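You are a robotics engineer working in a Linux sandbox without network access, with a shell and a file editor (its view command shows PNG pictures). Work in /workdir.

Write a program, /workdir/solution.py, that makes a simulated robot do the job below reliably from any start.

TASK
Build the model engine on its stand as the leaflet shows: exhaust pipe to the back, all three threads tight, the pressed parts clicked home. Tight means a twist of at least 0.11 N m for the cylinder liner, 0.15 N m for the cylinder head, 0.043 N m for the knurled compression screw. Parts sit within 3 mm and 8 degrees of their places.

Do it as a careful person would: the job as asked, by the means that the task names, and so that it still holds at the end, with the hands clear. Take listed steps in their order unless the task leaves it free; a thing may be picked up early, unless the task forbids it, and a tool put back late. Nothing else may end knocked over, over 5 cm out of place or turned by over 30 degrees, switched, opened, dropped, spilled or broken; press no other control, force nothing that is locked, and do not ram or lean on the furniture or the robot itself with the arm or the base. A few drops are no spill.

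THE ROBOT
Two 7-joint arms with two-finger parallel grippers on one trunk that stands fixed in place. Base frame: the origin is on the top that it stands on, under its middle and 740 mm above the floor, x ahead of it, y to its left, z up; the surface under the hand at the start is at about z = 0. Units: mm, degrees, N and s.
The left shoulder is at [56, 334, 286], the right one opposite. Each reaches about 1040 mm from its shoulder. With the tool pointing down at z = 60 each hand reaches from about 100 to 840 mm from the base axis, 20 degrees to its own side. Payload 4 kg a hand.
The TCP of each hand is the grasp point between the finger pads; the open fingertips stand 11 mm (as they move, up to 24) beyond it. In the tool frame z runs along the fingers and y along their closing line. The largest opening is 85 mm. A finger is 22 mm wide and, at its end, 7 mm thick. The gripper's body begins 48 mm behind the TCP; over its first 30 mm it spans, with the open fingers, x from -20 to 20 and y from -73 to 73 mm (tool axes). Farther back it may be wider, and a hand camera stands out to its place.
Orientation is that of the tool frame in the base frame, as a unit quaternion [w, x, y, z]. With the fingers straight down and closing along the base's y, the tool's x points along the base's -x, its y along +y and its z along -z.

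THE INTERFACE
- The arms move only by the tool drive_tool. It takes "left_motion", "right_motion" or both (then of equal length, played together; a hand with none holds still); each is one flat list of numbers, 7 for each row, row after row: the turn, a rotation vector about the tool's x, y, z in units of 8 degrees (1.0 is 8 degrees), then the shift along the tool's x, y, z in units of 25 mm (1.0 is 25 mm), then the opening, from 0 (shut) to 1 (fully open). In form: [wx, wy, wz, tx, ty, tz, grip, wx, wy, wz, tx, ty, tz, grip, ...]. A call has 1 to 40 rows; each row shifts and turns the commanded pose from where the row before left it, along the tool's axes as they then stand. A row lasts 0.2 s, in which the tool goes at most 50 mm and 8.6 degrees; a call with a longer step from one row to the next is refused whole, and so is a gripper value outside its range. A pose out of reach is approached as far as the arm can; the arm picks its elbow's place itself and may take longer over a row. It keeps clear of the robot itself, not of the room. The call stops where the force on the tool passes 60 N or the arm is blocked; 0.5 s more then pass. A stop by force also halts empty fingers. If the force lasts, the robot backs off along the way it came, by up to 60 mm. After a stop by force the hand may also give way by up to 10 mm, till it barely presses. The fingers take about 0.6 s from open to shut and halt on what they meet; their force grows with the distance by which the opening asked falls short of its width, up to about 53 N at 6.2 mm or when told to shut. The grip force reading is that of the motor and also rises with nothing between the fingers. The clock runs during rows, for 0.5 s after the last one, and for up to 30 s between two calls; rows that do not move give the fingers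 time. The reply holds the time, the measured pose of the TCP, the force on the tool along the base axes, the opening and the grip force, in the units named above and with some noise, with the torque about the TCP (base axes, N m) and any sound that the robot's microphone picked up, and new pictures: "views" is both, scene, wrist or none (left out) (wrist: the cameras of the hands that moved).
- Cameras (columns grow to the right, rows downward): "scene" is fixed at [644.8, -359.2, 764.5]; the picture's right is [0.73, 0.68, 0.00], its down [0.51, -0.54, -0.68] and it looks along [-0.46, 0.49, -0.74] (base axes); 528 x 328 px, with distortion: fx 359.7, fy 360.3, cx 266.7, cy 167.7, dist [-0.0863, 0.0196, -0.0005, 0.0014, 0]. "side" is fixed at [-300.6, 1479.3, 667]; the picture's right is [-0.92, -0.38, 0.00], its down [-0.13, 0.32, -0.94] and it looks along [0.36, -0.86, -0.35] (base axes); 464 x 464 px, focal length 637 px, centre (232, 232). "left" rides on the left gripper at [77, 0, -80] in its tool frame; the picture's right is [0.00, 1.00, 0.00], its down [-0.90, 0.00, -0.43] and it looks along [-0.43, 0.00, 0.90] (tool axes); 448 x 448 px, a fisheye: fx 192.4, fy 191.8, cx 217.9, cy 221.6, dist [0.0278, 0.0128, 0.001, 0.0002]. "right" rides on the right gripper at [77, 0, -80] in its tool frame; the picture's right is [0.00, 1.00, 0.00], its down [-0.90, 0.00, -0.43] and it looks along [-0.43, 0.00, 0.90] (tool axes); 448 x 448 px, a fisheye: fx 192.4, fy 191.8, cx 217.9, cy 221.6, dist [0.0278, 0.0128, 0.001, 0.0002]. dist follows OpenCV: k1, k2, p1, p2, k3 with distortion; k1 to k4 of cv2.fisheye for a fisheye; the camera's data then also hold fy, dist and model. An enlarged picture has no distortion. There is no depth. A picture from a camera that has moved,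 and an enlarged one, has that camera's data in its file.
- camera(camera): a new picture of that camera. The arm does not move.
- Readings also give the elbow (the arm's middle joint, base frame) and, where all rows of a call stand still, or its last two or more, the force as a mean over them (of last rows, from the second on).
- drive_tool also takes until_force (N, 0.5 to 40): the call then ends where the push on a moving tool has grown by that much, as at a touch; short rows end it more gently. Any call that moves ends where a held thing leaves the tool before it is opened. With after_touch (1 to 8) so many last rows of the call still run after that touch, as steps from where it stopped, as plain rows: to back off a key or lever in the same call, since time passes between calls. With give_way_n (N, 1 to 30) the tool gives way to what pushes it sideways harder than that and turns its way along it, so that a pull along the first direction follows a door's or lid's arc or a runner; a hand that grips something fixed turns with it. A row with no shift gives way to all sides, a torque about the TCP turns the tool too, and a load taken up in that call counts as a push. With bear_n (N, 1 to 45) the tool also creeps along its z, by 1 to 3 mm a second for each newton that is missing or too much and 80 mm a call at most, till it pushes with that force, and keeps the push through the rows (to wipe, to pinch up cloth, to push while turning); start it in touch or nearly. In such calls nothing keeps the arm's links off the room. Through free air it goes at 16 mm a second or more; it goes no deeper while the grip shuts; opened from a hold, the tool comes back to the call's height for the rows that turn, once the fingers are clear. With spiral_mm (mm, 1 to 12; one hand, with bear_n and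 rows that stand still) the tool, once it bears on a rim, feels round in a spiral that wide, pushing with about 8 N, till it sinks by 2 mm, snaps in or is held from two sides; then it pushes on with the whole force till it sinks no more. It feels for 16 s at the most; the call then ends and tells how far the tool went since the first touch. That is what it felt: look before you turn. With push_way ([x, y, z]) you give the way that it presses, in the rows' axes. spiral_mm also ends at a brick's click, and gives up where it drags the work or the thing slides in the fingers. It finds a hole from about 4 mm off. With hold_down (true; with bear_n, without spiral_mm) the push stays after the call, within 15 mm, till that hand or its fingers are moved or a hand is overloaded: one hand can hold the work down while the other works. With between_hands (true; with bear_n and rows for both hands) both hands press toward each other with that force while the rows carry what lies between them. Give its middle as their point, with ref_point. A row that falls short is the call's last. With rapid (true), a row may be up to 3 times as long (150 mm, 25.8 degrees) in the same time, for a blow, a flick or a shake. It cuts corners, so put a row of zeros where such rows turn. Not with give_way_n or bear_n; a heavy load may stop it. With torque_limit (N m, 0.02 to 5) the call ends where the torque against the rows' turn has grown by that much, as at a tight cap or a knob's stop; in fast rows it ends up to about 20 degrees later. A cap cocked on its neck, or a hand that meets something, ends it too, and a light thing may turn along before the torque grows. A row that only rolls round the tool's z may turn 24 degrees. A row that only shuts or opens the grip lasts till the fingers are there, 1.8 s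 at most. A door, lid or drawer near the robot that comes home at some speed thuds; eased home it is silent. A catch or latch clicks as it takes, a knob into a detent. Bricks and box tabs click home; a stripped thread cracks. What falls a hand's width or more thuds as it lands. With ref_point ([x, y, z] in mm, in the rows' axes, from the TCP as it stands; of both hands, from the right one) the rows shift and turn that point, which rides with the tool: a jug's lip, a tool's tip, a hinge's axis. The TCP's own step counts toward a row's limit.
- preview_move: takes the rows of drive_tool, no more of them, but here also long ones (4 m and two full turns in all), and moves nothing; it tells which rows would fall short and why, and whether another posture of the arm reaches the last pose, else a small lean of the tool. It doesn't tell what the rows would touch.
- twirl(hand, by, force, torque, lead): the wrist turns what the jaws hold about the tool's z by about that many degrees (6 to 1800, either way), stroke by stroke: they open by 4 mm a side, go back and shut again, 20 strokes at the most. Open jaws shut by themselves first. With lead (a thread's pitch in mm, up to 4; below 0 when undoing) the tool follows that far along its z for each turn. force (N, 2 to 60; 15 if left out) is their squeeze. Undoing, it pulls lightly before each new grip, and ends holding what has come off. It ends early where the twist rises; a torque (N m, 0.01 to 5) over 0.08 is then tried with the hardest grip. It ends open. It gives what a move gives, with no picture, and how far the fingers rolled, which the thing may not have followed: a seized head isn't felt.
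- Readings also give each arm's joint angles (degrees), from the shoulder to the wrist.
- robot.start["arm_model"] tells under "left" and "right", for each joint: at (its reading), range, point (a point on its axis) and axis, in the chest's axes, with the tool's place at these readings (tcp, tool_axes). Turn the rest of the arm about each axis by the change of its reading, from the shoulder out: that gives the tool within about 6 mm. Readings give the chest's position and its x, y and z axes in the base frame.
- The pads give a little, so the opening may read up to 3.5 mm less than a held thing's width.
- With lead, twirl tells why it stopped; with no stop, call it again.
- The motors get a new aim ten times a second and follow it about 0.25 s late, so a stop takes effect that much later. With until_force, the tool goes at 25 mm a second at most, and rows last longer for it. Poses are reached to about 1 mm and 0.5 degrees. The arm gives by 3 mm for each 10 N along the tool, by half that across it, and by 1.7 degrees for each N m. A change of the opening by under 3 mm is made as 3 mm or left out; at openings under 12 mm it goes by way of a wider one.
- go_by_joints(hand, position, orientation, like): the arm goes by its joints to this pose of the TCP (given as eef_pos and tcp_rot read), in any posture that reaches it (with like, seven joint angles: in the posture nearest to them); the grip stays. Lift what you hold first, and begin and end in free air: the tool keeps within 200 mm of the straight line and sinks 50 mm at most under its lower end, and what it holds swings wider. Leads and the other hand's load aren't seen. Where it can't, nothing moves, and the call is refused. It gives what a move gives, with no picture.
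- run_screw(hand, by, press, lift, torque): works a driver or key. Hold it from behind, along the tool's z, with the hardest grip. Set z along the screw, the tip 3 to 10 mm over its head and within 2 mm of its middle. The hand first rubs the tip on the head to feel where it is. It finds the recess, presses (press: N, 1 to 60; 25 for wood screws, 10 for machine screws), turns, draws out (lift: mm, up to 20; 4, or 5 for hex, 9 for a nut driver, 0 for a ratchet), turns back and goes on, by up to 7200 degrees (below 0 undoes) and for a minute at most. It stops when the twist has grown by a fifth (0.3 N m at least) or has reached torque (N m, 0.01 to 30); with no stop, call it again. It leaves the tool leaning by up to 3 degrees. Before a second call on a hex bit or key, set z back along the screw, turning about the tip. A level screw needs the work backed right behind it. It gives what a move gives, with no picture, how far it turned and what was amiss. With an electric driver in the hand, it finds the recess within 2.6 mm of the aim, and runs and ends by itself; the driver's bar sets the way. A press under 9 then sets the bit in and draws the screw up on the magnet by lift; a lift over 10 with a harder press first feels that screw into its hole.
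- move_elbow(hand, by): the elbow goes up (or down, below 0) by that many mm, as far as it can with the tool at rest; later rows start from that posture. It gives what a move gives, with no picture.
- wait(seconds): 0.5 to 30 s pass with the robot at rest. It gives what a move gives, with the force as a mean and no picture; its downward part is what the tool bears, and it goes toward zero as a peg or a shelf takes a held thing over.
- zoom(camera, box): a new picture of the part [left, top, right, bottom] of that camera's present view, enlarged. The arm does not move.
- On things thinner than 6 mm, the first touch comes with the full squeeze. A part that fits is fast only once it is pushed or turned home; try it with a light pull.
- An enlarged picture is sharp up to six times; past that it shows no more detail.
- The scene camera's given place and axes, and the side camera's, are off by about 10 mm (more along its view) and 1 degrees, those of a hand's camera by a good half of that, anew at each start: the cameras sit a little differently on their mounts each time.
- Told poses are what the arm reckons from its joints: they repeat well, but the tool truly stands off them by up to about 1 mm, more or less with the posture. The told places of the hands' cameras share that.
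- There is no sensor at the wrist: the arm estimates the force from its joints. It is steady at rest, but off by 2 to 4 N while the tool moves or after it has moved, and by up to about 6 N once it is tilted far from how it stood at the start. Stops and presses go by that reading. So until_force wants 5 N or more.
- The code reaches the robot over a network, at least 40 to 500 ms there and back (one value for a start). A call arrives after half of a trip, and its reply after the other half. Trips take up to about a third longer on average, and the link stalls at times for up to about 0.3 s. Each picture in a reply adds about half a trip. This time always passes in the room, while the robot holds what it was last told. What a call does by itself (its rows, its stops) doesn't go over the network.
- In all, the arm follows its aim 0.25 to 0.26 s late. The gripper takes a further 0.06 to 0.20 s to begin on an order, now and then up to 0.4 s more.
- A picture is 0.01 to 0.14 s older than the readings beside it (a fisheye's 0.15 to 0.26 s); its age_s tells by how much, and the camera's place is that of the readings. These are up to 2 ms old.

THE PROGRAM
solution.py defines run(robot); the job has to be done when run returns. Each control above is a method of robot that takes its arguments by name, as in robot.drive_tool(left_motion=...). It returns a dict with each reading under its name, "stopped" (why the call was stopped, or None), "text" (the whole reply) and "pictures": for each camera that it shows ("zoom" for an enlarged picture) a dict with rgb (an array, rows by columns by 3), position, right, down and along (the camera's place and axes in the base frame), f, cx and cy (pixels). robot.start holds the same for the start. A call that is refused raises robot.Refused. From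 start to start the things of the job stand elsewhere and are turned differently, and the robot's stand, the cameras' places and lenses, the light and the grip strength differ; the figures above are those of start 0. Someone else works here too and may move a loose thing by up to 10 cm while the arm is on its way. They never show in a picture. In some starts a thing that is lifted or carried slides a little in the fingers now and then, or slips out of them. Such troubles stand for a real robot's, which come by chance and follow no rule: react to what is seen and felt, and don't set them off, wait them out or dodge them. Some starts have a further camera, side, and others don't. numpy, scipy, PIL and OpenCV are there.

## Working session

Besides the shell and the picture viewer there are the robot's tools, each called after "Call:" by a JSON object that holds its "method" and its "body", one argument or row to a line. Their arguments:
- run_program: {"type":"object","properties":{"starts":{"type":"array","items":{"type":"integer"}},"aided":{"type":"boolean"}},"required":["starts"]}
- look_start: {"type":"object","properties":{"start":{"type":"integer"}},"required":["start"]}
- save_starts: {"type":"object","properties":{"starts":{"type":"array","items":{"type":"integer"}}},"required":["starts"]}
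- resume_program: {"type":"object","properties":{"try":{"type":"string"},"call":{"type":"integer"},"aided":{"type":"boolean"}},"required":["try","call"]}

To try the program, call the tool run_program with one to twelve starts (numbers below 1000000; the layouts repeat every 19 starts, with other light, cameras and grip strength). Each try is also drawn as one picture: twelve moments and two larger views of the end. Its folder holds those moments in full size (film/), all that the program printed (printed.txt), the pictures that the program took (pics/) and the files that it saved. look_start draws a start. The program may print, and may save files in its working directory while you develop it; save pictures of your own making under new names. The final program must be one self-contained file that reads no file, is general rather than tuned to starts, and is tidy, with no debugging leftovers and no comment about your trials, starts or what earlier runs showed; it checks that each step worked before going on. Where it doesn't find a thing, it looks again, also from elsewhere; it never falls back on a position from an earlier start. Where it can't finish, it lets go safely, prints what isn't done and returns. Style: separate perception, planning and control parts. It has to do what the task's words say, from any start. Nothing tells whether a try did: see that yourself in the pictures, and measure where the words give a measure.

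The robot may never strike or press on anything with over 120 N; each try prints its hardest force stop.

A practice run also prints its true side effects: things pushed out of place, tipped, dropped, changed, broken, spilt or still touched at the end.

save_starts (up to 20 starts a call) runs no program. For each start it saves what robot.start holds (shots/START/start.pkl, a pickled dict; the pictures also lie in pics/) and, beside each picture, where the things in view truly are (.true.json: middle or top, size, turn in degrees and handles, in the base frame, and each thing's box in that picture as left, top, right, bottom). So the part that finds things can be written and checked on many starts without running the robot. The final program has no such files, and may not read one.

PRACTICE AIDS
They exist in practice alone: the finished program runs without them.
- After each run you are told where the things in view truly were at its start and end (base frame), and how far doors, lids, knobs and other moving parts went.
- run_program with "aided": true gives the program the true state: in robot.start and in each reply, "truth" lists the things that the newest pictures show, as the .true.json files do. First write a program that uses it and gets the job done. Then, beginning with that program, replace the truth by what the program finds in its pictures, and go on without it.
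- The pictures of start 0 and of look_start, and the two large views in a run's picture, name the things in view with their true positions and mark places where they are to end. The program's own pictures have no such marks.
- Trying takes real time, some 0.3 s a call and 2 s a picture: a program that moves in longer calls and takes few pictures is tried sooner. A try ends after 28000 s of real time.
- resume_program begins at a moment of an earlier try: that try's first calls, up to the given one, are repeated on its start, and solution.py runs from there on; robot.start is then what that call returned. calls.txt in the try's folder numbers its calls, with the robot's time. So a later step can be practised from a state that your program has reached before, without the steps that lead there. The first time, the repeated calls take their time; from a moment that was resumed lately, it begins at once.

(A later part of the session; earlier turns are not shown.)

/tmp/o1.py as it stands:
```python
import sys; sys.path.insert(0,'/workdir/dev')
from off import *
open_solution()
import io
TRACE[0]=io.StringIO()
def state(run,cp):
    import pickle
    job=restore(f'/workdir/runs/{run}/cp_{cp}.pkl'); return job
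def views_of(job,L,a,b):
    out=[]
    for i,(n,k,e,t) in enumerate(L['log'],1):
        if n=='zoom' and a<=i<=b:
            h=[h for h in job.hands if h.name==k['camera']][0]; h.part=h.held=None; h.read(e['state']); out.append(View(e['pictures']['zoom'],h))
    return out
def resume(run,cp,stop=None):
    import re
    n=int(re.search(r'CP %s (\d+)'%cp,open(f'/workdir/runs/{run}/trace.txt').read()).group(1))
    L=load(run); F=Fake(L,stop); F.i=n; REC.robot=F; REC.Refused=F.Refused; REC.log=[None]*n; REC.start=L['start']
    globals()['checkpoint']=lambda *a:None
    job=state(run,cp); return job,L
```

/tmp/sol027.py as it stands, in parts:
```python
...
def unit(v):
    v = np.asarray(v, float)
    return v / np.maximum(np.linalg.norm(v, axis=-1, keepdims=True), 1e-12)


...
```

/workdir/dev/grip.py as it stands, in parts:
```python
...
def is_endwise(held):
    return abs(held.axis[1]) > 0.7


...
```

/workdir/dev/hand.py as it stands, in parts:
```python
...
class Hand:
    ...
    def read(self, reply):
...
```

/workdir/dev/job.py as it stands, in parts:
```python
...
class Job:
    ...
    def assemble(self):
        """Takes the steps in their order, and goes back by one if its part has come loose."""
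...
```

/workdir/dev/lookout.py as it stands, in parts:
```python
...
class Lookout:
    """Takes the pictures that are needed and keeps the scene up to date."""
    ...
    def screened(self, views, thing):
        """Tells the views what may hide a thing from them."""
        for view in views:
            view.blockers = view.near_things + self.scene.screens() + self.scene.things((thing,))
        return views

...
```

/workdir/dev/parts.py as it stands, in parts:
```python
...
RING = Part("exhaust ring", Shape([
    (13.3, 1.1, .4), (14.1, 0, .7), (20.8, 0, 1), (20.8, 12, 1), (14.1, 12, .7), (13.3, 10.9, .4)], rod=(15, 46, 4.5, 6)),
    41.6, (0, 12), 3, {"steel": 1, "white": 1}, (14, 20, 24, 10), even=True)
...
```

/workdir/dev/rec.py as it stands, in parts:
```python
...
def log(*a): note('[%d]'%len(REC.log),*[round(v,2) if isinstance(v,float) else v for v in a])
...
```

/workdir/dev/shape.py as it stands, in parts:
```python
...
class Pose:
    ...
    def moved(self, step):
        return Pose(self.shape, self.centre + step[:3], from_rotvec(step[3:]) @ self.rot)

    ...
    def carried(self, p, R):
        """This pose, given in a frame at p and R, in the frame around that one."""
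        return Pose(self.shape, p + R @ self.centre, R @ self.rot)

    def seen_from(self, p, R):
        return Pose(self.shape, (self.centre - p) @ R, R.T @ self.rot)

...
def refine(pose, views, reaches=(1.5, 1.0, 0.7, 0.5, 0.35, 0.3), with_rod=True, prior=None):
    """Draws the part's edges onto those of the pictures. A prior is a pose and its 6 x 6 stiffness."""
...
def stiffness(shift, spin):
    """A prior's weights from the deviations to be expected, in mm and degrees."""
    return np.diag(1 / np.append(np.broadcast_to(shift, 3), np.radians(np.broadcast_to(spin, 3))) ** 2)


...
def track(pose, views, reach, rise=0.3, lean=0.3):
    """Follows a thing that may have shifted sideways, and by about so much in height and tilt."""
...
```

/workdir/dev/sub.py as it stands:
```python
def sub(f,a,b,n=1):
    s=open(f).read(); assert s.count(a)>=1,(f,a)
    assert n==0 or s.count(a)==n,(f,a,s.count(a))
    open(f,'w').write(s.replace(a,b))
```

```bash
cd /workdir/dev; cat > /tmp/h.py <<'E'
exec(open('/tmp/o1.py').read())
import re,sys
old=Lookout.gripped
def gripped(self,hand,part,pose):
    z=hand.zoom; keep=[]
    hand.zoom=lambda *a: keep.append(z(*a)) or keep[0]
    p0=pose.seen_from(hand.p,hand.R)
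    r=old(self,hand,part,pose); del hand.zoom
    square = unit(p0.axis * (Y if is_endwise(p0) else X + Z))
    p1 = p0.moved(np.append(-p0.centre[1] * Y, np.cross(p0.axis, square))).carried(hand.p,hand.R)
    n=refine(p1,keep,with_rod=False,prior=(p1,stiffness((1,1,0.3),(0.8,0.8,3))))
    n2=refine(p1,keep,with_rod=False,prior=(p1,stiffness((.6,.6,0.3),(0.8,0.8,3))))
    t=[x for x in REC.robot.log[REC.robot.i-1][2].get('truth',[]) if part.name in x['name']]
    if t and part is not RING:
        c=np.array(t[0]['centre']); o=r.carried(hand.p,hand.R)
        print('G',part.name.split()[-1],*['%.2f'%np.linalg.norm((x.centre-c)[:2]) for x in (p1,o,n,n2)],'%.2f'%abs(hand.R[2,2]),flush=True)
    return r
Lookout.gripped=gripped
for run in sys.argv[1:]:
    job,L=resume(run,'liner')
    try: job.assemble()
    except End: print('diverged',run)
E
(OMP_NUM_THREADS=1 python3 /tmp/h.py 031_start166 031_start159 031_start164 031_start168 > /tmp/h1.txt 2>&1 &  OMP_NUM_THREADS=1 python3 /tmp/h.py 031_start162 031_start161 031_start173 031_start167 > /tmp/h2.txt 2>&1; wait); cat /tmp/h1.txt /tmp/h2.txt | grep -v "^G\|^Looking"; python3 - <<'E'
import numpy as np
R=[l.split() for f in ('/tmp/h1.txt','/tmp/h2.txt') for l in open(f) if l.startswith('G ')]
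A=np.array([r[2:] for r in R],float)
for name,m in (('straight',A[:,4]>.95),('slanted',A[:,4]<=.95)):
    print(name,m.sum(),'mean none/old/new/new2',A[m,:4].mean(0).round(2),'max',A[m,:4].max(0))
E
```

```text
Still running in the background as job /tmp/bash_jobs.1000/9532bcfa8e65 (pid 8644).
```

```bash
cat /tmp/h1.txt /tmp/h2.txt | grep -v "^G\|^Looking"; grep -c "^G" /tmp/h1.txt /tmp/h2.txt; cat > /tmp/hs.py <<'E'
import numpy as np
R=[l.split() for f in ('/tmp/h1.txt','/tmp/h2.txt') for l in open(f) if l.startswith('G ')]
A=np.array([r[2:] for r in R],float)
for name,m in (('straight',A[:,4]>.95),('slanted',A[:,4]<=.95)):
    print(name,m.sum(),'mean none/old/new/new2',A[m,:4].mean(0).round(2),'max',A[m,:4].max(0))
E
python3 /tmp/hs.py; uptime
```

```text
/tmp/h1.txt:54
/tmp/h2.txt:54
straight 75 mean none/old/new/new2 [0.77 0.87 0.83 0.81] max [2.47 2.89 2.83 2.77]
slanted 33 mean none/old/new/new2 [0.98 2.32 1.04 0.99] max [ 2.22 12.68  2.22  2.22]
 06:49:23 up  9:45,  0 users,  load average: 2.22, 2.22, 1.90
```

```bash
kill -- -$(cat /tmp/bash_jobs.1000/9532bcfa8e65/pid) 2>/dev/null; cd /workdir/dev; ls -la; cat build.sh; wc -l *.py; cat rec.py t3.py lint.py
```

```text
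total 316
drwxr-xr-x 2 agent agent  4096 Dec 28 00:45 .
drwxr-xr-x 9 agent agent  4096 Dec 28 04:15 ..
-rw-r--r-- 1 agent agent  1662 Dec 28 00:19 a_geom.py
-rw-r--r-- 1 agent agent  2572 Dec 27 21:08 base0.py
-rw-r--r-- 1 agent agent   198 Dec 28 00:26 build.sh
-rw-r--r-- 1 agent agent  1451 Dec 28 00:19 devlib.py
-rw-r--r-- 1 agent agent 20976 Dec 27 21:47 fits.pkl
-rw-r--r-- 1 agent agent 15095 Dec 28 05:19 grip.py
-rw-r--r-- 1 agent agent  8861 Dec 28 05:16 hand.py
-rw-r--r-- 1 agent agent 10344 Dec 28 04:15 handler.py
-rw-r--r-- 1 agent agent  1112 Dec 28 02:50 hist.py
-rw-r--r-- 1 agent agent  6902 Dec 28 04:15 job.py
-rw-r--r-- 1 agent agent  4179 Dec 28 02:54 kin.py
-rw-r--r-- 1 agent agent  1413 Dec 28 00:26 lint.py
-rw-r--r-- 1 agent agent   790 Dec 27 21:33 loadlog.py
-rw-r--r-- 1 agent agent 12889 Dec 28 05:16 lookout.py
-rw-r--r-- 1 agent agent  4531 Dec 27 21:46 m_parts.py
-rw-r--r-- 1 agent agent  2022 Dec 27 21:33 m_stand.py
-rw-r--r-- 1 agent agent  2828 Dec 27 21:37 m_stand2.py
-rw-r--r-- 1 agent agent   678 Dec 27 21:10 mont.py
-rw-r--r-- 1 agent agent  2287 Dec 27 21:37 mounts_cam.pkl
-rw-r--r-- 1 agent agent  2287 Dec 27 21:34 mounts_tool.pkl
-rw-r--r-- 1 agent agent  1628 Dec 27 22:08 off.py
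-rw-r--r-- 1 agent agent  9056 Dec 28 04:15 parts.py
-rw-r--r-- 1 agent agent  7453 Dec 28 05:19 plan.py
-rw-r--r-- 1 agent agent  2545 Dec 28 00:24 plan2.py
-rw-r--r-- 1 agent agent  2890 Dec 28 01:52 rec.py
-rw-r--r-- 1 agent agent  4147 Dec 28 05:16 scene.py
-rw-r--r-- 1 agent agent 12606 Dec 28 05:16 shape.py
-rw-r--r-- 1 agent agent  1135 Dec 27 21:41 shapes0.py
-rw-r--r-- 1 agent agent  1740 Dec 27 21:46 shapes1.py
-rw-r--r-- 1 agent agent  1740 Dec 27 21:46 shapes1a.py
-rw-r--r-- 1 agent agent  2848 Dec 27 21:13 simple.py
-rw-r--r-- 1 agent agent  3893 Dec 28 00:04 space.py
-rw-r--r-- 1 agent agent   157 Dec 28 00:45 sub.py
-rw-r--r-- 1 agent agent 14034 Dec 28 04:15 survey.py
-rw-r--r-- 1 agent agent  1045 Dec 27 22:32 t0.py
-rw-r--r-- 1 agent agent  1227 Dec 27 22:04 t1.py
-rw-r--r-- 1 agent agent   718 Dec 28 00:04 t2.py
-rw-r--r-- 1 agent agent   182 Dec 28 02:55 t3.py
-rw-r--r-- 1 agent agent   585 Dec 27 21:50 t_cal.py
-rw-r--r-- 1 agent agent  2966 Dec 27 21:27 t_collect.py
-rw-r--r-- 1 agent agent   950 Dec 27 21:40 t_fit.py
-rw-r--r-- 1 agent agent   727 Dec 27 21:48 t_over.py
-rw-r--r-- 1 agent agent   724 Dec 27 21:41 t_show.py
-rw-r--r-- 1 agent agent  1563 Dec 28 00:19 t_sur.py
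-rw-r--r-- 1 agent agent  8080 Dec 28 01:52 view.py
-rw-r--r-- 1 agent agent 10277 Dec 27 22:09 work.py
cd /workdir/dev; cat a_geom.py kin.py space.py view.py shape.py parts.py survey.py scene.py plan.py plan2.py grip.py hand.py lookout.py handler.py job.py rec.py $@ > ../solution.py; python3 lint.py
    67 a_geom.py
    51 base0.py
    28 devlib.py
   301 grip.py
   193 hand.py
   222 handler.py
    11 hist.py
   154 job.py
    84 kin.py
    18 lint.py
    16 loadlog.py
   243 lookout.py
    56 m_parts.py
    30 m_stand.py
    45 m_stand2.py
    14 mont.py
    34 off.py
   173 parts.py
   145 plan.py
    43 plan2.py
    63 rec.py
    85 scene.py
   251 shape.py
    12 shapes0.py
     0 shapes1.py
     0 shapes1a.py
    53 simple.py
    86 space.py
     4 sub.py
   263 survey.py
    19 t0.py
    24 t1.py
    15 t2.py
     6 t3.py
     9 t_cal.py
    51 t_collect.py
    18 t_fit.py
    12 t_over.py
    14 t_show.py
    21 t_sur.py
   153 view.py
   210 work.py
  3297 total


# ---- development only ----
import pickle, time
np.set_printoptions(precision=2, suppress=True, linewidth=170)
class Recorder:
    def __init__(s, robot, verbose=False):
        s.robot=robot; s.start=robot.start; s.Refused=robot.Refused; s.log=[]; s.verbose=verbose; s.tag=''
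    def __getattr__(s, name):
        f=getattr(s.robot,name)
        def g(**k):
            try: r=f(**k)
            except s.Refused as x:
                s.log.append((name,k,{'refused':str(x),'pictures':{}},s.tag)); note('   REFUSED',len(s.log),name,str(x)[:150]); raise
            e={a:b for a,b in r.items() if a!='pictures'}
            e['pictures']={c:{a:(b if a!='rgb' else cv2.imencode('.png',b)[1]) for a,b in p.items()} for c,p in (r.get('pictures') or {}).items()}
            s.log.append((name,k,e,s.tag))
            if r.get('truth'): TRUE.update(truth(r))
            x=extra(r)
            if name not in('zoom','camera') and (s.verbose or (any(w in x for w in ('sound','hear','click','crack','thud','stopped','block')) and 'changed by as much' not in x and 'torque asked' not in x)): note('   >',len(s.log),name,x[:400])
            return r
        return g
    def save(s):
        pickle.dump({'start':s.start,'log':s.log},open('log.pkl','wb'))
def truth(r):
    return {t['name']:t for t in r['truth']}
def extra(r):
    keys=('clock','left_','right_','chest ')
    return ' | '.join(l for l in r['text'].split('\n') if not l.startswith(keys) and 'joints allow' not in l)

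TRUE={}
TRACE=[None]
def note(*a): print(*a,file=TRACE[0],flush=True)
def true_of(part):
    for n,t in TRUE.items():
        if part.name in n: return 'true %s t%s y%s'%(t['centre'],t['tilt'],t['yaw'])
    return ''
def log(*a): note('[%d]'%len(REC.log),*[round(v,2) if isinstance(v,float) else v for v in a])
def miss(part,q):
    for n,t in TRUE.items():
        if part.name in n: return round(float(np.linalg.norm((q-t['centre'])[:2])))
class _P(pickle.Pickler):
    def persistent_id(s,o):
        if isinstance(o,Recorder): return 'rec'
        if isinstance(o,Part): return 'p:'+o.name
        if isinstance(o,Shape): return 's:'+[p.name for p in KIT if p.shape is o][0]
        if isinstance(o,type) and o.__name__ in globals() and globals()[o.__name__] is o and o.__module__==__name__: return 'c:'+o.__name__
class _U(pickle.Unpickler):
    def persistent_load(s,i):
        if i=='rec': return REC
        if i[0]=='c': return globals()[i[2:]]
        p=[p for p in KIT if p.name==i[2:]][0]
        return p if i[0]=='p' else p.shape
def checkpoint(obj,name):
    _P(open('cp_%s.pkl'%name,'wb'),protocol=1).dump(obj); note('CP',name,len(REC.log))
def restore(path): return _U(open(path,'rb')).load()
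def run(robot):
    global REC
    TRACE[0]=open('trace.txt','w')
    REC=Recorder(robot)
    if robot.start.get('truth'): TRUE.update(truth(robot.start))
    try: main(REC)
    finally: REC.save()
def main(robot):
    import traceback
    job=Job(robot)
    try: job.build()
    except Exception: traceback.print_exc(file=__import__('sys').stdout)
    job.finish(); job.report()
import dis,builtins,types,ast,sys,re
src=open('/workdir/solution.py').read(); code=compile(src,'s','exec'); g={'__name__':'m'}; exec(code,g)
used=set()
def walk(c):
    for i in dis.get_instructions(c):
        if i.opname in('LOAD_GLOBAL','LOAD_NAME'):
            used.add(i.argval)
            if i.opname=='LOAD_GLOBAL' and i.argval not in g and not hasattr(builtins,i.argval) and i.argval!='REC': print('undefined',i.argval,'in',c.co_name)
    for k in c.co_consts:
        if isinstance(k,types.CodeType): walk(k)
walk(code)
t=ast.parse(src); defs={n.name for n in ast.walk(t) if isinstance(n,(ast.FunctionDef,ast.ClassDef))}|{n.attr for n in ast.walk(t) if isinstance(n,ast.Attribute) and isinstance(n.ctx,ast.Store)}|{n.id for n in ast.walk(t) if isinstance(n,ast.Name) and isinstance(n.ctx,ast.Store)}
loads={n.attr for n in ast.walk(t) if isinstance(n,ast.Attribute) and isinstance(n.ctx,ast.Load)}
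import numpy as np,cv2,copy
from scipy.spatial.transform import Rotation
known=set().union(*(dir(x) for x in (np,np.ndarray,np.linalg,np.random,np.random.Generator,cv2,dict,list,set,str,Rotation,copy)))
print('unknown attrs',sorted(loads-defs-known))
print('unused',sorted(n for n in g if n not in used and not n.startswith('__')), sorted(n.name for c in ast.walk(t) if isinstance(c,ast.ClassDef) for n in c.body if isinstance(n,ast.FunctionDef) and n.name not in loads and not n.name.startswith('__')))
```

```bash
cd /workdir/dev; cat lookout.py
```

```text
# ----------------------------------------------------------------------------
# Control: leading the cameras about
# ----------------------------------------------------------------------------

SWEEPS = [[(x, y) for y in (380, 190, 0, -380, -190) for x in (170, 440)],
          [(x, y) for y in (480, 285, 95, -480, -285, -95) for x in (110, 320)]]
GOOD_FIT, FAIR_FIT, POOR_FIT = 0.5, 0.4, 0.33


class Lookout:
    """Takes the pictures that are needed and keeps the scene up to date."""

    def __init__(self, hands, scene):
        self.hands, self.scene = hands, scene

    def handiest(self, point):
        """Both hands, first the one that is better placed for a point."""
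        def awkwardness(hand):
            reach = np.linalg.norm((point - hand.chain.base)[:2])
            return max(reach - 330, 4 * (330 - reach)) - 80 * (not hand.parked)
        return sorted(self.hands, key=awkwardness)

    def screened(self, views, thing):
        """Tells the views what may hide a thing from them."""
        for view in views:
            view.blockers = view.near_things + self.scene.screens() + self.scene.things((thing,))
        return views

    def view_from(self, hand, point, radius, distance, toward, screens=()):
        """A list of the picture from that side, which is empty if the camera cannot get there."""
        posture = choose_view(hand, point, radius, distance, toward, screens)
        return [hand.zoom(point, radius)] if posture is not None and hand.try_travel(posture) else []

    def views_around(self, hand, point, radius, distance, screens=()):
        views, first = [], heading(hand.camera()[0] - point)
        for bearing, tilt in ((0, 28), (120, 28), (240, 28), (60, 28), (180, 28), (300, 28), (0, 0)):
            if len(views) < 3:
                views += self.view_from(hand, point, radius, distance, slanted(first + bearing, tilt), screens)
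        return views

    def views_from_above(self, stations):
        return [view for x, y in stations
                for view in self.view_from(self.hands[int(y < -50)], np.array([x, y, 10.0]), 185, 460, Z)]

    def views_over(self, point):
        return self.views_from_above([point[:2] + [0, 70], point[:2] - [0, 70]])

    def survey(self):
        """Maps the table and finds how the hands' cameras sit."""
        views = []
        for stations in SWEEPS:
            views += self.views_from_above(stations)
            board = find_board(views)
            self.scene.stand = board and find_stand(views, board)
            if self.scene.stand:
                break
        else:
            raise NoWay("the board with the stand is not to be seen")
        self.map_table(views)
        for hand in self.handiest(self.scene.stand.centre):
            self.calibrate(hand)
        self.map_table(views)
        if len(self.scene.rough) < len(KIT):
            self.map_table(views + self.views_from_above(SWEEPS[1]))

    def survey_again(self):
        self.review()
        self.map_table(self.views_from_above(SWEEPS[0]))

    def map_table(self, views):
        scene = self.scene
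        loose = [part for part in KIT if part not in scene.mounted]
        board = scene.board = find_board(views) or scene.board
        scene.fixed.pop("leaflet", None)
        leaflet = Overview(views, board, scene.screens() + scene.things(loose)).find_leaflet()
        scene.fixed["leaflet"] = leaflet or Box(board.centre + board.rot @ [330, 0, 140], [200, 700, 300], board.rot)
        overview = Overview(views, board, scene.screens() + scene.things(loose))
        scene.rough = overview.find_parts(loose)
        scene.poses = {part: pose for part, pose in scene.poses.items() if part not in scene.rough}
        scene.fixed.pop("unseen", None)
        scene.fixed.update(board=board, clutter=overview.find_clutter(scene.rough))
        for side in (-1, 1):
            scene.fixed[side] = Box([300, board.centre[1] + side * (TABLE_HALF_WIDTH + 100), 500], [2000, 200, 1000])
        log("map", board.centre, scene.stand.centre, leaflet is not None, [(p.name[-4:], miss(p, q)) for p, q in scene.rough.items()])

    def calibrate(self, hand):
        views = []
        for _ in range(2):
            for posture in calibration_postures(hand, self.scene.stand):
                if hand.try_travel(posture):
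                    views.append(hand.zoom(self.scene.stand.at([0, 0, 35]), 115))
            stand = calibrate(hand, views, self.scene.stand)
            log("calibrated", hand.name, len(views), stand.centre, stand.yaw, stand.fit, hand.mount[0])
            if stand.fit > 0.45:
                self.scene.stand = stand
                return
            hand.mount, views = (np.zeros(3), np.eye(3)), []
            self.find_stand_again()
        raise NoWay("the %s camera does not show the stand well enough" % hand.name)

    def find_stand_again(self):
        scene = self.scene
        stand = find_stand(self.views_over(scene.stand.centre), scene.board, scene.stand if scene.mounted else None)
        if stand is None:
            raise NoWay("the stand is no longer to be seen")
        scene.move_stand(stand)

    def locate(self, part):
        """The exact pose of a part. It is sought at its last place, then around there, then all over the table."""
        scene, best = self.scene, Pose(part.shape, np.zeros(3), np.eye(3))
        for places in self.likely_places(part):
            for place in places:
                if best.fit < GOOD_FIT:
                    best = max(best, self.measure(part, place) or best, key=lambda pose: pose.fit)
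            if best.fit > (POOR_FIT if part in scene.mounted else FAIR_FIT):
                break
        if best.fit < POOR_FIT:
            raise NoWay("the %s is nowhere to be seen" % part.name)
        scene.forget(part)
        scene.poses[part] = best
        if part is SCREW and best.tilt < 5 and abs(best.foot[2] - BOARD_SIZE[2]) < 3:
            scene.fixed["holder"] = Cylinder(best.foot, best.foot + 14 * Z, 12.5)
        return best

    def likely_places(self, part):
        """Lists of places to seek a part at, each from a wider look than the one before."""
        scene = self.scene
        if scene.place_of(part) is not None:
            yield [scene.place_of(part)]
            if part in scene.mounted:
                self.review()
                yield [scene.place_of(part)]
                scene.mounted.discard(part)
            yield self.sightings(part, self.views_over(scene.place_of(part)))
        yield self.sightings(part, self.views_from_above(SWEEPS[0]))
        yield self.sightings(part, self.views_over(scene.stand.centre), scene.stand.plate())
        yield self.sightings(part, self.views_from_above(SWEEPS[1]))

    def sightings(self, part, views, plate=None):
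        scene = self.scene
        screens = scene.screens() + scene.things((part, "plate") if plate else (part,))
        places = Overview(views, scene.board, screens).sightings(part, plate) if views else []
        return [place + bool(plate) * Stand.PLATE * Z for place in places]

    def measure(self, part, near):
        """The pose that suits the part best near a point, or None if the place cannot be seen."""
        scene, views = self.scene, []
        screens = scene.screens() + scene.things((part,)) + [scene.fixed["clutter"]]
        for hand in self.handiest(near):
            if len(views) < 2:
                views += self.views_around(hand, near, part.shape.reach + 16, 215, screens)
        if len(self.screened(views, part)) < 2:
            return None
        poses = [track(scene.poses[part], views, 5, 3, 4)] if part in scene.mounted else []
        poses = [find_rod(pose, views) if part.shape.rod else pose for pose in poses]
        if not any(pose.fit > GOOD_FIT for pose in poses):
            poses.append(search(part.shape, near, views))
        pose = best_of(poses)
        pose = rested(pose.flipped() if part.even and pose.tilt > 90 else pose, views, scene.level_at(pose.centre))
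        log("measured", part.name, views[0].hand.name, len(views), pose.centre, "tilt %.1f fit %.2f" % (pose.tilt, pose.fit), true_of(part))
        return pose

    def glance(self, hand, thing, pose, reach, point=None):
        """Follows a thing in one picture from where the hand is."""
        view = hand.zoom(pose.centre, pose.shape.reach + 12) if point is None else hand.zoom(point, 45)
        return track(pose, self.screened([view], thing), reach)

    def follow_engine(self, hand, thing, point):
        """Shifts the whole engine to where the stand, or a part on it, is seen. Tells whether it was seen."""
        scene = self.scene
        known = scene.stand if thing == "stand" else scene.poses[thing]
        seen = self.glance(hand, thing, known, 6, point if thing == "stand" else None)
        log("follow", getattr(thing, "name", thing), seen.centre - known.centre, "fit %.2f" % seen.fit)
        shift = seen.centre - known.centre
        found = seen.fit > POOR_FIT and np.linalg.norm(shift) < 4.2
        if found:
            scene.move_stand(seen if thing == "stand" else scene.stand.moved(np.append(shift, 0 * Z)))
        return found

    def gripped(self, hand, part, pose):
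        """How a part sits between the pads that have just closed on it, in the tool's frame."""
        pose = pose.seen_from(hand.p, hand.R)
        square = unit(pose.axis * (Y if is_endwise(pose) else X + Z))
        pose = pose.moved(np.append(-pose.centre[1] * Y, np.cross(pose.axis, square)))
        view = hand.zoom(hand.p + hand.R @ pose.centre, part.shape.reach + 12)
        seen = track(pose.carried(hand.p, hand.R), self.screened([view], part), 2, 0.3, 0.8).seen_from(hand.p, hand.R)
        log("gripped", seen.centre - pose.centre, np.degrees(np.cross(pose.axis, seen.axis)), hand.p + hand.R @ seen.centre, true_of(part))
        return seen

    def check_held(self, hand):
        """Looks how the part sits in the hand, and tells whether it has kept its seat."""
        if hand.width < hand.opening + 0.8:
            hand.lose()
        view = hand.zoom(hand.load().centre, hand.part.shape.reach + 12)
        view.blockers, before = hand.fingers(), hand.held
        seen = find_in_hand(hand.load(), view, hand.p + hand.R[:, 2] * (fingertip(hand.width) - 8), hand.R[:, 1])
        hand.held = seen.seen_from(hand.p, hand.R)
        log("in hand", hand.held.centre - before.centre, np.degrees(np.cross(before.axis, hand.held.axis)), "fit %.2f" % seen.fit, seen.centre, true_of(hand.part))
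        return np.linalg.norm(hand.held.centre - before.centre) < 2 and angle_between(hand.held.axis, before.axis) < 3

    def review(self):
        """Pictures of the engine from three sides; the stand is followed in them."""
        scene = self.scene
        for _ in range(2):
            hand = next((hand for hand in self.hands if hand.part), self.handiest(scene.stand.centre)[0])
            views = self.views_around(hand, scene.stand.at([0, 0, 70]), 105, 270)
            if views:
                stand = track(scene.stand, self.screened(views, "stand"), 9)
                log("review", hand.name, len(views), stand.centre, stand.yaw, stand.fit)
                if stand.fit > POOR_FIT:
                    scene.move_stand(stand)
                    return views
            self.find_stand_again()
        raise NoWay("the engine cannot be made out")

    def inspect(self, step, views):
        """How a part sits on the engine in the pictures of a review."""
        part = step.part
        expected = step.goal(self.scene.stand, self.scene.poses[part].yaw)
        pose = track(expected, self.screened(views, part), 3, 3, 2)
        pose = find_rod(pose, views) if part.shape.rod else pose
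        self.scene.poses[part] = step.goal(self.scene.stand, pose.yaw)
        log("inspect", part.name, pose.centre - expected.centre, "tilt %.1f yaw %.1f fit %.2f" % (pose.tilt, pose.yaw, pose.fit), true_of(part))
        return pose

    def confirms(self, step, views):
        pose = self.inspect(step, views)
        return pose.fit > POOR_FIT and step.is_home(pose, self.scene.stand)

    def pipe_error(self):
        """By how many degrees the exhaust pipe points away from the back."""
        return wrap(self.inspect(step_of(RING), self.review()).yaw - self.scene.stand.yaw)

    def bar_lag(self, hand):
        """By how many degrees the screw's bar lags behind the open fingers that stand around it."""
        yaw = heading(hand.R[:, 0])
        screw = Pose(SCREW.shape, hand.p - (SCREW.hold + fingertip(SCREW.width) - SCREW.shape.length / 2) * Z, turn(Z, yaw))
        views = self.screened([hand.zoom(screw.centre + 8 * Z, 26)], SCREW)
        screw = find_rod(track(screw, views, 3, 1.5), views, range(-12, 50, 2))
        log("bar", wrap(screw.yaw - yaw, 180), screw.centre, screw.fit, true_of(SCREW))
        return wrap(screw.yaw - yaw, 180)
```

```bash
cd /workdir/dev; python3 - <<'E'
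from sub import sub
sub('lookout.py','''        seen = track(pose.carried(hand.p, hand.R), self.screened([view], part), 2, 0.3, 0.8).seen_from(hand.p, hand.R)
''','''        expected = pose.carried(hand.p, hand.R)
        prior = expected, stiffness((0.6, 0.6, 0.3), (0.8, 0.8, 3))
        seen = refine(expected, self.screened([view], part), with_rod=False, prior=prior).seen_from(hand.p, hand.R)
''')
E
cat a_geom.py kin.py space.py view.py
```

```text
import copy

import cv2
import numpy as np
from scipy.optimize import least_squares, linear_sum_assignment
from scipy.spatial.transform import Rotation

# ----------------------------------------------------------------------------
# Geometry (mm, degrees)
# ----------------------------------------------------------------------------

X, Y, Z = np.eye(3)
DOWN = np.diag([-1.0, 1.0, -1.0])


def unit(v):
    v = np.asarray(v, float)
    return v / np.maximum(np.linalg.norm(v, axis=-1, keepdims=True), 1e-12)


def turn(axis, degrees):
    return Rotation.from_rotvec(unit(axis) * np.radians(degrees)).as_matrix()


def from_rotvec(v):
    return Rotation.from_rotvec(v).as_matrix()


def to_rotvec(R):
    return Rotation.from_matrix(R).as_rotvec()


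def from_quat(q):
    return Rotation.from_quat([q[1], q[2], q[3], q[0]]).as_matrix()


def to_quat(R):
    x, y, z, w = Rotation.from_matrix(R).as_quat()
    return [float(w), float(x), float(y), float(z)]


def angle_between(a, b):
    return float(np.degrees(np.arccos(np.clip(unit(a) @ unit(b), -1, 1))))


def wrap(degrees, period=360.0):
    return (degrees + period / 2) % period - period / 2


def heading(v):
    return float(np.degrees(np.arctan2(v[1], v[0])))


def frame_about(axis):
    """A rotation whose z is the given axis."""
    z = unit(axis)
    x = unit(np.cross(Y if abs(z[1]) < 0.9 else X, z))
    return np.column_stack([x, np.cross(z, x), z])


def slanted(bearing, tilt):
    return turn(Z, bearing) @ turn(Y, tilt) @ Z


def tool_frame(yaw, pitch=0.0):
    """Fingers down; a positive pitch swings them toward the camera's side."""
    return turn(Z, yaw) @ turn(Y, pitch) @ DOWN


# ----------------------------------------------------------------------------
# The robot's build, and solids to keep clear of
# ----------------------------------------------------------------------------

class Chain:
    """Forward and inverse kinematics of one arm, for many postures at once."""

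    def __init__(self, start, hand):
        model = start["arm_model"][hand]
        axes = np.array(start["chest axes"], float).T
        origin = np.array(start["chest position"], float)
        self.at = np.array(model["at"], float)
        self.low, self.high = np.array(model["range"], float).T
        self.points = np.array(model["point"], float) @ axes.T + origin
        self.axes = unit(np.array(model["axis"], float) @ axes.T)
        self.tcp = axes @ np.array(model["tcp"], float) + origin
        self.rot = axes @ np.array(model["tool_axes"], float).T
        self.base = self.points[0]
        self.spin = np.sign(self.axes[0][2])
        tip = self.forward(np.array([[0.0, 30, 0, 90, 0, 60, 0]]))[0][0] - self.base
        self.zero_heading = heading(tip)

    def roll(self, q):
        """How far the last joint is turned the way that a screw tightens."""
        return q[..., 6] * np.sign(self.axes[6] @ self.rot[:, 2])

    def forward(self, q):
        n = len(q)
        R = np.tile(np.eye(3), (n, 1, 1))
        t = np.zeros((n, 3))
        points, axes = np.empty((n, 7, 3)), np.empty((n, 7, 3))
        for i in range(7):
            points[:, i] = R @ self.points[i] + t
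            axes[:, i] = R @ self.axes[i]
            R = R @ from_rotvec(np.radians(q[:, i:i + 1] - self.at[i]) * self.axes[i])
            t = points[:, i] - R @ self.points[i]
        return R @ self.tcp + t, R @ self.rot, points, axes

    def refine(self, p, R, q, rounds=8):
        """Newton steps on all joints but the third, which sets the elbow's swing."""
        q = q.copy()
        free = [0, 1, 3, 4, 5, 6]
        for _ in range(rounds):
            tcp, rot, points, axes = self.forward(q)
            error = np.hstack([(p - tcp) / 300, to_rotvec(R @ rot.transpose(0, 2, 1))])
            J = np.concatenate([np.cross(axes, tcp[:, None] - points) / 300, axes], axis=2)[:, free]
            normal = J @ J.transpose(0, 2, 1) + 1e-3 * np.eye(6)
            step = np.linalg.solve(normal, J @ error[:, :, None])[:, :, 0]
            step *= np.minimum(1, 0.6 / (np.abs(step).max(axis=1, keepdims=True) + 1e-9))
            q[:, free] += np.degrees(step)
        return q, np.linalg.norm(error, axis=1) < 0.01

    def inverse(self, p, R, swing=0.0):
        """Elbow-up postures for tool poses, and whether each was found."""
        n = len(p)
        wrist = p - R[:, :, 2] * np.linalg.norm(self.points[5] - self.tcp)
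        reach = wrist - [self.base[0], self.base[1], self.points[1][2]]
        upper = np.linalg.norm(self.points[3] - self.points[1])
        fore = np.linalg.norm(self.points[5] - self.points[3])
        d = np.clip(np.linalg.norm(reach, axis=1), 1.0, upper + fore - 5)
        inner = np.arccos(np.clip((upper ** 2 + fore ** 2 - d ** 2) / (2 * upper * fore), -1, 1))
        lift = np.arccos(np.clip((upper ** 2 + d ** 2 - fore ** 2) / (2 * upper * d), -1, 1))
        q = np.zeros((n, 7))
        q[:, 0] = wrap(self.spin * (np.degrees(np.arctan2(reach[:, 1], reach[:, 0])) - self.zero_heading))
        q[:, 1] = np.degrees(np.arctan2(np.hypot(reach[:, 0], reach[:, 1]), reach[:, 2]) - lift)
        q[:, 2] = swing
        q[:, 3] = 180 - np.degrees(inner)
        q[:, 5] = 1.0
        _, _, _, axes = self.forward(q)
        _, rot, points, _ = self.forward(q * [1, 1, 1, 1, 0, 0, 0])
        along = rot[:, :, 2]
        q[:, 5] = np.degrees(np.arccos(np.clip(np.sum(along * R[:, :, 2], axis=1), -1, 1)))
        hinge = unit(np.cross(along, R[:, :, 2]))
        q[:, 4] = signed_angle(axes[:, 5], hinge, axes[:, 4])
        _, rot, _, axes = self.forward(q)
        q[:, 6] = signed_angle(rot[:, :, 0], R[:, :, 0], axes[:, 6])
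        q, found = self.refine(p, R, q)
        return wrap(q), found


def signed_angle(a, b, about):
    return np.degrees(np.arctan2(np.sum(np.cross(a, b) * about, axis=-1), np.sum(a * b, axis=-1)))


CAMERA_AT = np.array([77.0, 0.0, -80.0])
CAMERA_AXES = np.array([[0, -0.9026, -0.4305], [1, 0, 0], [0, -0.4305, 0.9026]])
FULL_OPENING = 85.0


def fingertip(width):
    """How far the fingertips stand beyond the TCP at this opening."""
    return min(24.0, 11.0 + np.sqrt(57.2 ** 2 - (width / 2 - 4.9) ** 2) - 43.1)


def hand_spheres(width):
    """Rows of x, y, z, radius in the tool frame that cover the hand and its camera."""
    tip, half = fingertip(width), width / 2
    rows = []
    for side in (-1, 1):
        for z in np.arange(tip - 0.5, tip - 38, -6.0):
            for x in (-10.5, -5, 0, 5, 10.5):
                rows += [(x, side * (half + y), z, 0.5) for y in (0.5, 7.0 + max(0, tip - z - 20) / 3)]
        elbow = 62 + width * 0.02
        for x in (-6, 6):
            rows += [(x, side * (half + 9), tip - 43, 9), (x, side * (half + 21), tip - 43, 9)]
            for t in (0.0, 0.33, 0.66, 1.0):
                rows.append((x * 1.7, side * (half + 8 + t * (5 - half)), (tip - 47) * (1 - t) - 72 * t, 10))
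                rows.append((x, side * ((half + 22) * (1 - t) + (elbow - 7) * t), (tip - 45) * (1 - t) - 84 * t, 10))
    rows += [(x, y, -58, 10) for x in (-10, 10) for y in (-22, 0, 22)]
    rows += [(0, 0, -100, 39), (0, 0, -125, 46), (0, 0, -155, 47)]
    rows += [(x, y, z, 15) for x, z in ((55, -104), (78, -92), (85, -103)) for y in (-6, 6)]
    rows += [(58, y, z, 20) for y in (-28, 0, 28) for z in (-138, -158)]
    rows += [(x, y, z, 10) for x in (-40, -56) for y in (-14, 14) for z in (-84, -104)]
    return np.array(rows, float)


def arm_spheres(points):
    """Spheres along the upper arm, forearm and wrist, from joint points (..., 7, 3)."""
    t = np.linspace(0, 1, 7)[:, None]
    links = [points[..., None, a, :] * (1 - t) + points[..., None, b, :] * t for a, b in ((1, 3), (3, 5), (5, 6))]
    return np.concatenate(links, axis=-2)


ARM_RADIUS = 52.0


class Box:
    def __init__(self, centre, size, rot=None):
        self.centre, self.half = np.array(centre, float), np.array(size, float) / 2
        self.rot = np.eye(3) if rot is None else rot

    def distance(self, points):
        d = np.abs((points - self.centre) @ self.rot) - self.half
        return np.linalg.norm(np.maximum(d, 0), axis=-1) + np.minimum(d.max(axis=-1), 0)

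    def corners(self, margin=0.0):
        signs = np.array([[x, y, z] for x in (-1, 1) for y in (-1, 1) for z in (-1, 1)])
        return self.centre + (signs * (self.half + margin)) @ self.rot.T


class Cylinder:
    def __init__(self, start, end, radius):
        start, end = np.array(start, float), np.array(end, float)
        self.centre, self.axis = (start + end) / 2, unit(end - start)
        self.half, self.radius = np.linalg.norm(end - start) / 2, radius

    def distance(self, points):
        v = points - self.centre
        along = v @ self.axis
        a = np.abs(along) - self.half
        r = np.sqrt(np.maximum(np.sum(v * v, axis=-1) - along ** 2, 0)) - self.radius
        return np.hypot(np.maximum(a, 0), np.maximum(r, 0)) + np.minimum(np.maximum(a, r), 0)

    def corners(self, margin=0.0):
        angle = np.radians(np.arange(0, 360, 30))
        around = np.column_stack([np.cos(angle), np.sin(angle), 0 * angle]) @ frame_about(self.axis).T
        ends = [self.centre + side * (self.half + margin) * self.axis for side in (-1, 1)]
        return np.vstack([end + (self.radius + margin) * around for end in ends])


def distance_to(solids, points):
    """The distance of each point from the nearest solid, as far as that is under 100 mm."""
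    nearest = np.full(points.shape[:-1], 100.0)
    low, high = points.reshape(-1, 3).min(axis=0), points.reshape(-1, 3).max(axis=0)
    for solid in solids:
        if solid.distance((low + high) / 2) < np.linalg.norm(high - low) / 2 + 100:
            nearest = np.minimum(nearest, solid.distance(points))
    return nearest


# ----------------------------------------------------------------------------
# Perception: pictures, edges and the fitting of shapes to them
# ----------------------------------------------------------------------------

class View:
    """An enlarged picture with its camera; the hand's mount correction is applied on use."""

    BINS = 8

    def __init__(self, picture, hand):
        self.rgb, self.hand = picture["rgb"], hand
        self.told_place = np.array(picture["position"], float)
        self.told_axes = np.column_stack([picture["right"], picture["down"], picture["along"]])
        self.f, self.centre = float(picture["f"]), np.array([picture["cx"], picture["cy"]], float) - 0.5
        self.size = np.array(self.rgb.shape[1::-1])
        self.blockers = self.near_things = hand.in_sight()
        self._gradient = self._edge_distance = None
        self._support = {}

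    def camera(self):
        shift, spin = self.hand.mount
        return self.told_place + self.told_axes @ shift, self.told_axes @ spin

    @property
    def place(self):
        return self.camera()[0]

    def project(self, points):
        place, axes = self.camera()
        v = (points - place) @ axes
        return v[..., :2] / np.maximum(v[..., 2:], 1.0) * self.f + self.centre

    def rays(self, pixels):
        flat = (np.asarray(pixels, float) - self.centre) / self.f
        return np.concatenate([flat, np.ones(flat.shape[:-1] + (1,))], axis=-1) @ self.camera()[1].T

    def on_plane(self, pixels, height):
        rays, place = self.rays(pixels), self.place
        return place + rays * ((height - place[2]) / np.minimum(rays[..., 2:], -1e-3))

    def scale(self, point):
        """Pixels for each millimetre at this point."""
        place, axes = self.camera()
        return self.f / max((point - place) @ axes[:, 2], 1.0)

    def inside(self, pixels, border=3):
        return ((pixels > border) & (pixels < self.size - 1 - border)).all(axis=-1)

    def gradient(self):
        """The colour gradient's structure tensor, as three planes."""
        if self._gradient is None:
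            image = cv2.GaussianBlur(np.log(self.rgb.astype(np.float32) + 22), (0, 0), 1.1)
            gx, gy = (cv2.Sobel(image, cv2.CV_32F, *order, scale=1 / 8) for order in ((1, 0), (0, 1)))
            self._gradient = np.dstack([(gx * gx).sum(2), (gx * gy).sum(2), (gy * gy).sum(2)])
        return self._gradient

    def edge_distance(self):
        """For faint and for clear edges of each direction, the distance to the nearest one in sixths of a pixel."""
        if self._edge_distance is None:
            xx, xy, yy = self.gradient().transpose(2, 0, 1)
            strength = np.sqrt((xx + yy + np.hypot(xx - yy, 2 * xy)) / 2)
            angle = 0.5 * np.arctan2(2 * xy, xx - yy)
            v, u = np.indices(strength.shape, dtype=np.float32)
            du, dv = np.cos(angle), np.sin(angle)
            ridge = np.ones(strength.shape, bool)
            for side in (-1, 1):
                ridge &= strength >= cv2.remap(strength, u + side * du, v + side * dv, cv2.INTER_LINEAR)
            floor = max(0.014, 3.2 * float(np.median(strength)))
            maps = np.empty((2, self.BINS) + strength.shape, np.uint8)
            for level, least in enumerate((floor, max(0.06, 2 * floor))):
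                edges = ridge & (strength > least)
                count, labels, stats, _ = cv2.connectedComponentsWithStats(edges.astype(np.uint8))
                edges &= stats[labels, cv2.CC_STAT_AREA] >= 8
                for b in range(self.BINS):
                    near = np.abs(wrap(np.degrees(angle) - b * 180 / self.BINS, 180)) < 21
                    distance = cv2.distanceTransform((~(edges & near)).astype(np.uint8), cv2.DIST_L2, 3)
                    maps[level, b] = np.minimum(distance, 42) * 6 + 0.5
            self._edge_distance = maps
        return self._edge_distance

    def trace(self, points, tangents):
        """Where edge points show: their pixels, their normals and which are in sight."""
        pixels = self.project(points)
        along = self.project(points + 0.1 * tangents) - pixels
        normals = unit(along[:, ::-1] * [1, -1])
        seen = self.inside(pixels)
        if self.blockers and seen.any():
            rays = self.place - points
            steps = points[:, None] + unit(rays)[:, None] * np.arange(2.0, 110, 2.5)[:, None]
            seen &= distance_to(self.blockers, steps).min(axis=1) > 0
        length = np.linalg.norm(along, axis=1) * 10 / self.scale(points.mean(axis=0))
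        return pixels, normals, seen * length

    def lift(self, points, normals):
        """How far each edge point moves along its normal in the picture, for each millimetre in space."""
        place, axes = self.camera()
        v = (points - place) @ axes
        inward = -np.sum(normals * v[:, :2], axis=1) / v[:, 2]
        return np.column_stack([normals, inward]) @ axes.T * (self.f / v[:, 2:])

    def support(self, pixels, normals, offsets, blur):
        """From 0 to 1, how well the picture bears out edges at these pixels, for each offset."""
        level = round(2 * np.log2(blur))
        if level not in self._support:
            nearness = np.exp(-0.5 * (np.arange(256) / 6 / 2 ** (level / 2)) ** 2)
            self._support[level] = sum((share * nearness).round().astype(np.uint8)[distance]
                                       for share, distance in zip((153, 102), self.edge_distance()))
        bins = np.round(np.arctan2(normals[:, 1], normals[:, 0]) / np.pi * self.BINS).astype(int) % self.BINS
        u, v = (np.clip(np.round(pixels[:, i]).astype(np.int32) + np.round(offsets[:, i:i + 1]).astype(np.int32),
                        0, self.size[i] - 1) for i in (0, 1))
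        return self._support[level].take((bins * self.size[1] + v) * self.size[0] + u) * np.float32(1 / 255)

    def snap(self, pixels, normals, reach):
        """The likeliest edge along each normal: its pixel and a weight."""
        offsets = np.arange(-np.ceil(2.5 * reach) - 1, np.ceil(2.5 * reach) + 1.1, 1.0)
        samples = (pixels[:, None] + normals[:, None] * offsets[:, None]).astype(np.float32)
        xx, xy, yy = cv2.remap(self.gradient(), samples, None, cv2.INTER_LINEAR).transpose(2, 0, 1)
        nx, ny = normals[:, :1], normals[:, 1:]
        across = np.maximum(xx * nx * nx + 2 * xy * nx * ny + yy * ny * ny, 0)
        g = np.sqrt(across)
        before, here, after = g[:, :-2], g[:, 1:-1], g[:, 2:]
        peak = (here >= before) & (here > after) & (across > 0.75 * (xx + yy))[:, 1:-1] & (here > 0.012)
        weight = here / (here + 0.06)
        best = np.argmax(peak * weight * np.exp(-0.5 * (offsets[1:-1] / reach) ** 2), axis=1)
        pick = np.arange(len(pixels)), best
        fine = 0.5 * (before[pick] - after[pick]) / np.minimum(before[pick] - 2 * here[pick] + after[pick], -1e-9)
        return pixels + normals * (offsets[1:-1][best] + np.clip(fine, -1, 1))[:, None], (peak * weight)[pick]


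def fisheye_pixels(lens, rays):
    across = np.maximum(np.hypot(rays[:, 0], rays[:, 1]), 1e-9)
    theta = np.arctan2(across, rays[:, 2])
    bent = theta * (1 + sum(k * theta ** (2 * i + 2) for i, k in enumerate(lens["dist"][:4])))
    return rays[:, :2] * (bent / across)[:, None] * [lens["f"], lens.get("fy", lens["f"])] + [lens["cx"], lens["cy"]]


def circle(radius, height, centre=(0.0, 0.0), spacing=1.2):
    angle = np.linspace(0, 2 * np.pi, max(12, int(2 * np.pi * radius / spacing)), endpoint=False)
    cos, sin, zero = np.cos(angle), np.sin(angle), np.zeros(len(angle))
    return np.column_stack([centre[0] + radius * cos, centre[1] + radius * sin, zero + height]), \
        np.column_stack([-sin, cos, zero])


def segment(a, b, spacing=1.2):
    a, b = np.array(a, float), np.array(b, float)
    count = max(1, int(round(np.linalg.norm(b - a) / spacing)))
    return a + (np.arange(count)[:, None] + 0.5) / count * (b - a), np.tile(unit(b - a), (count, 1))


def joined(pieces):
    return np.vstack([piece[0] for piece in pieces]), np.vstack([piece[1] for piece in pieces])
```

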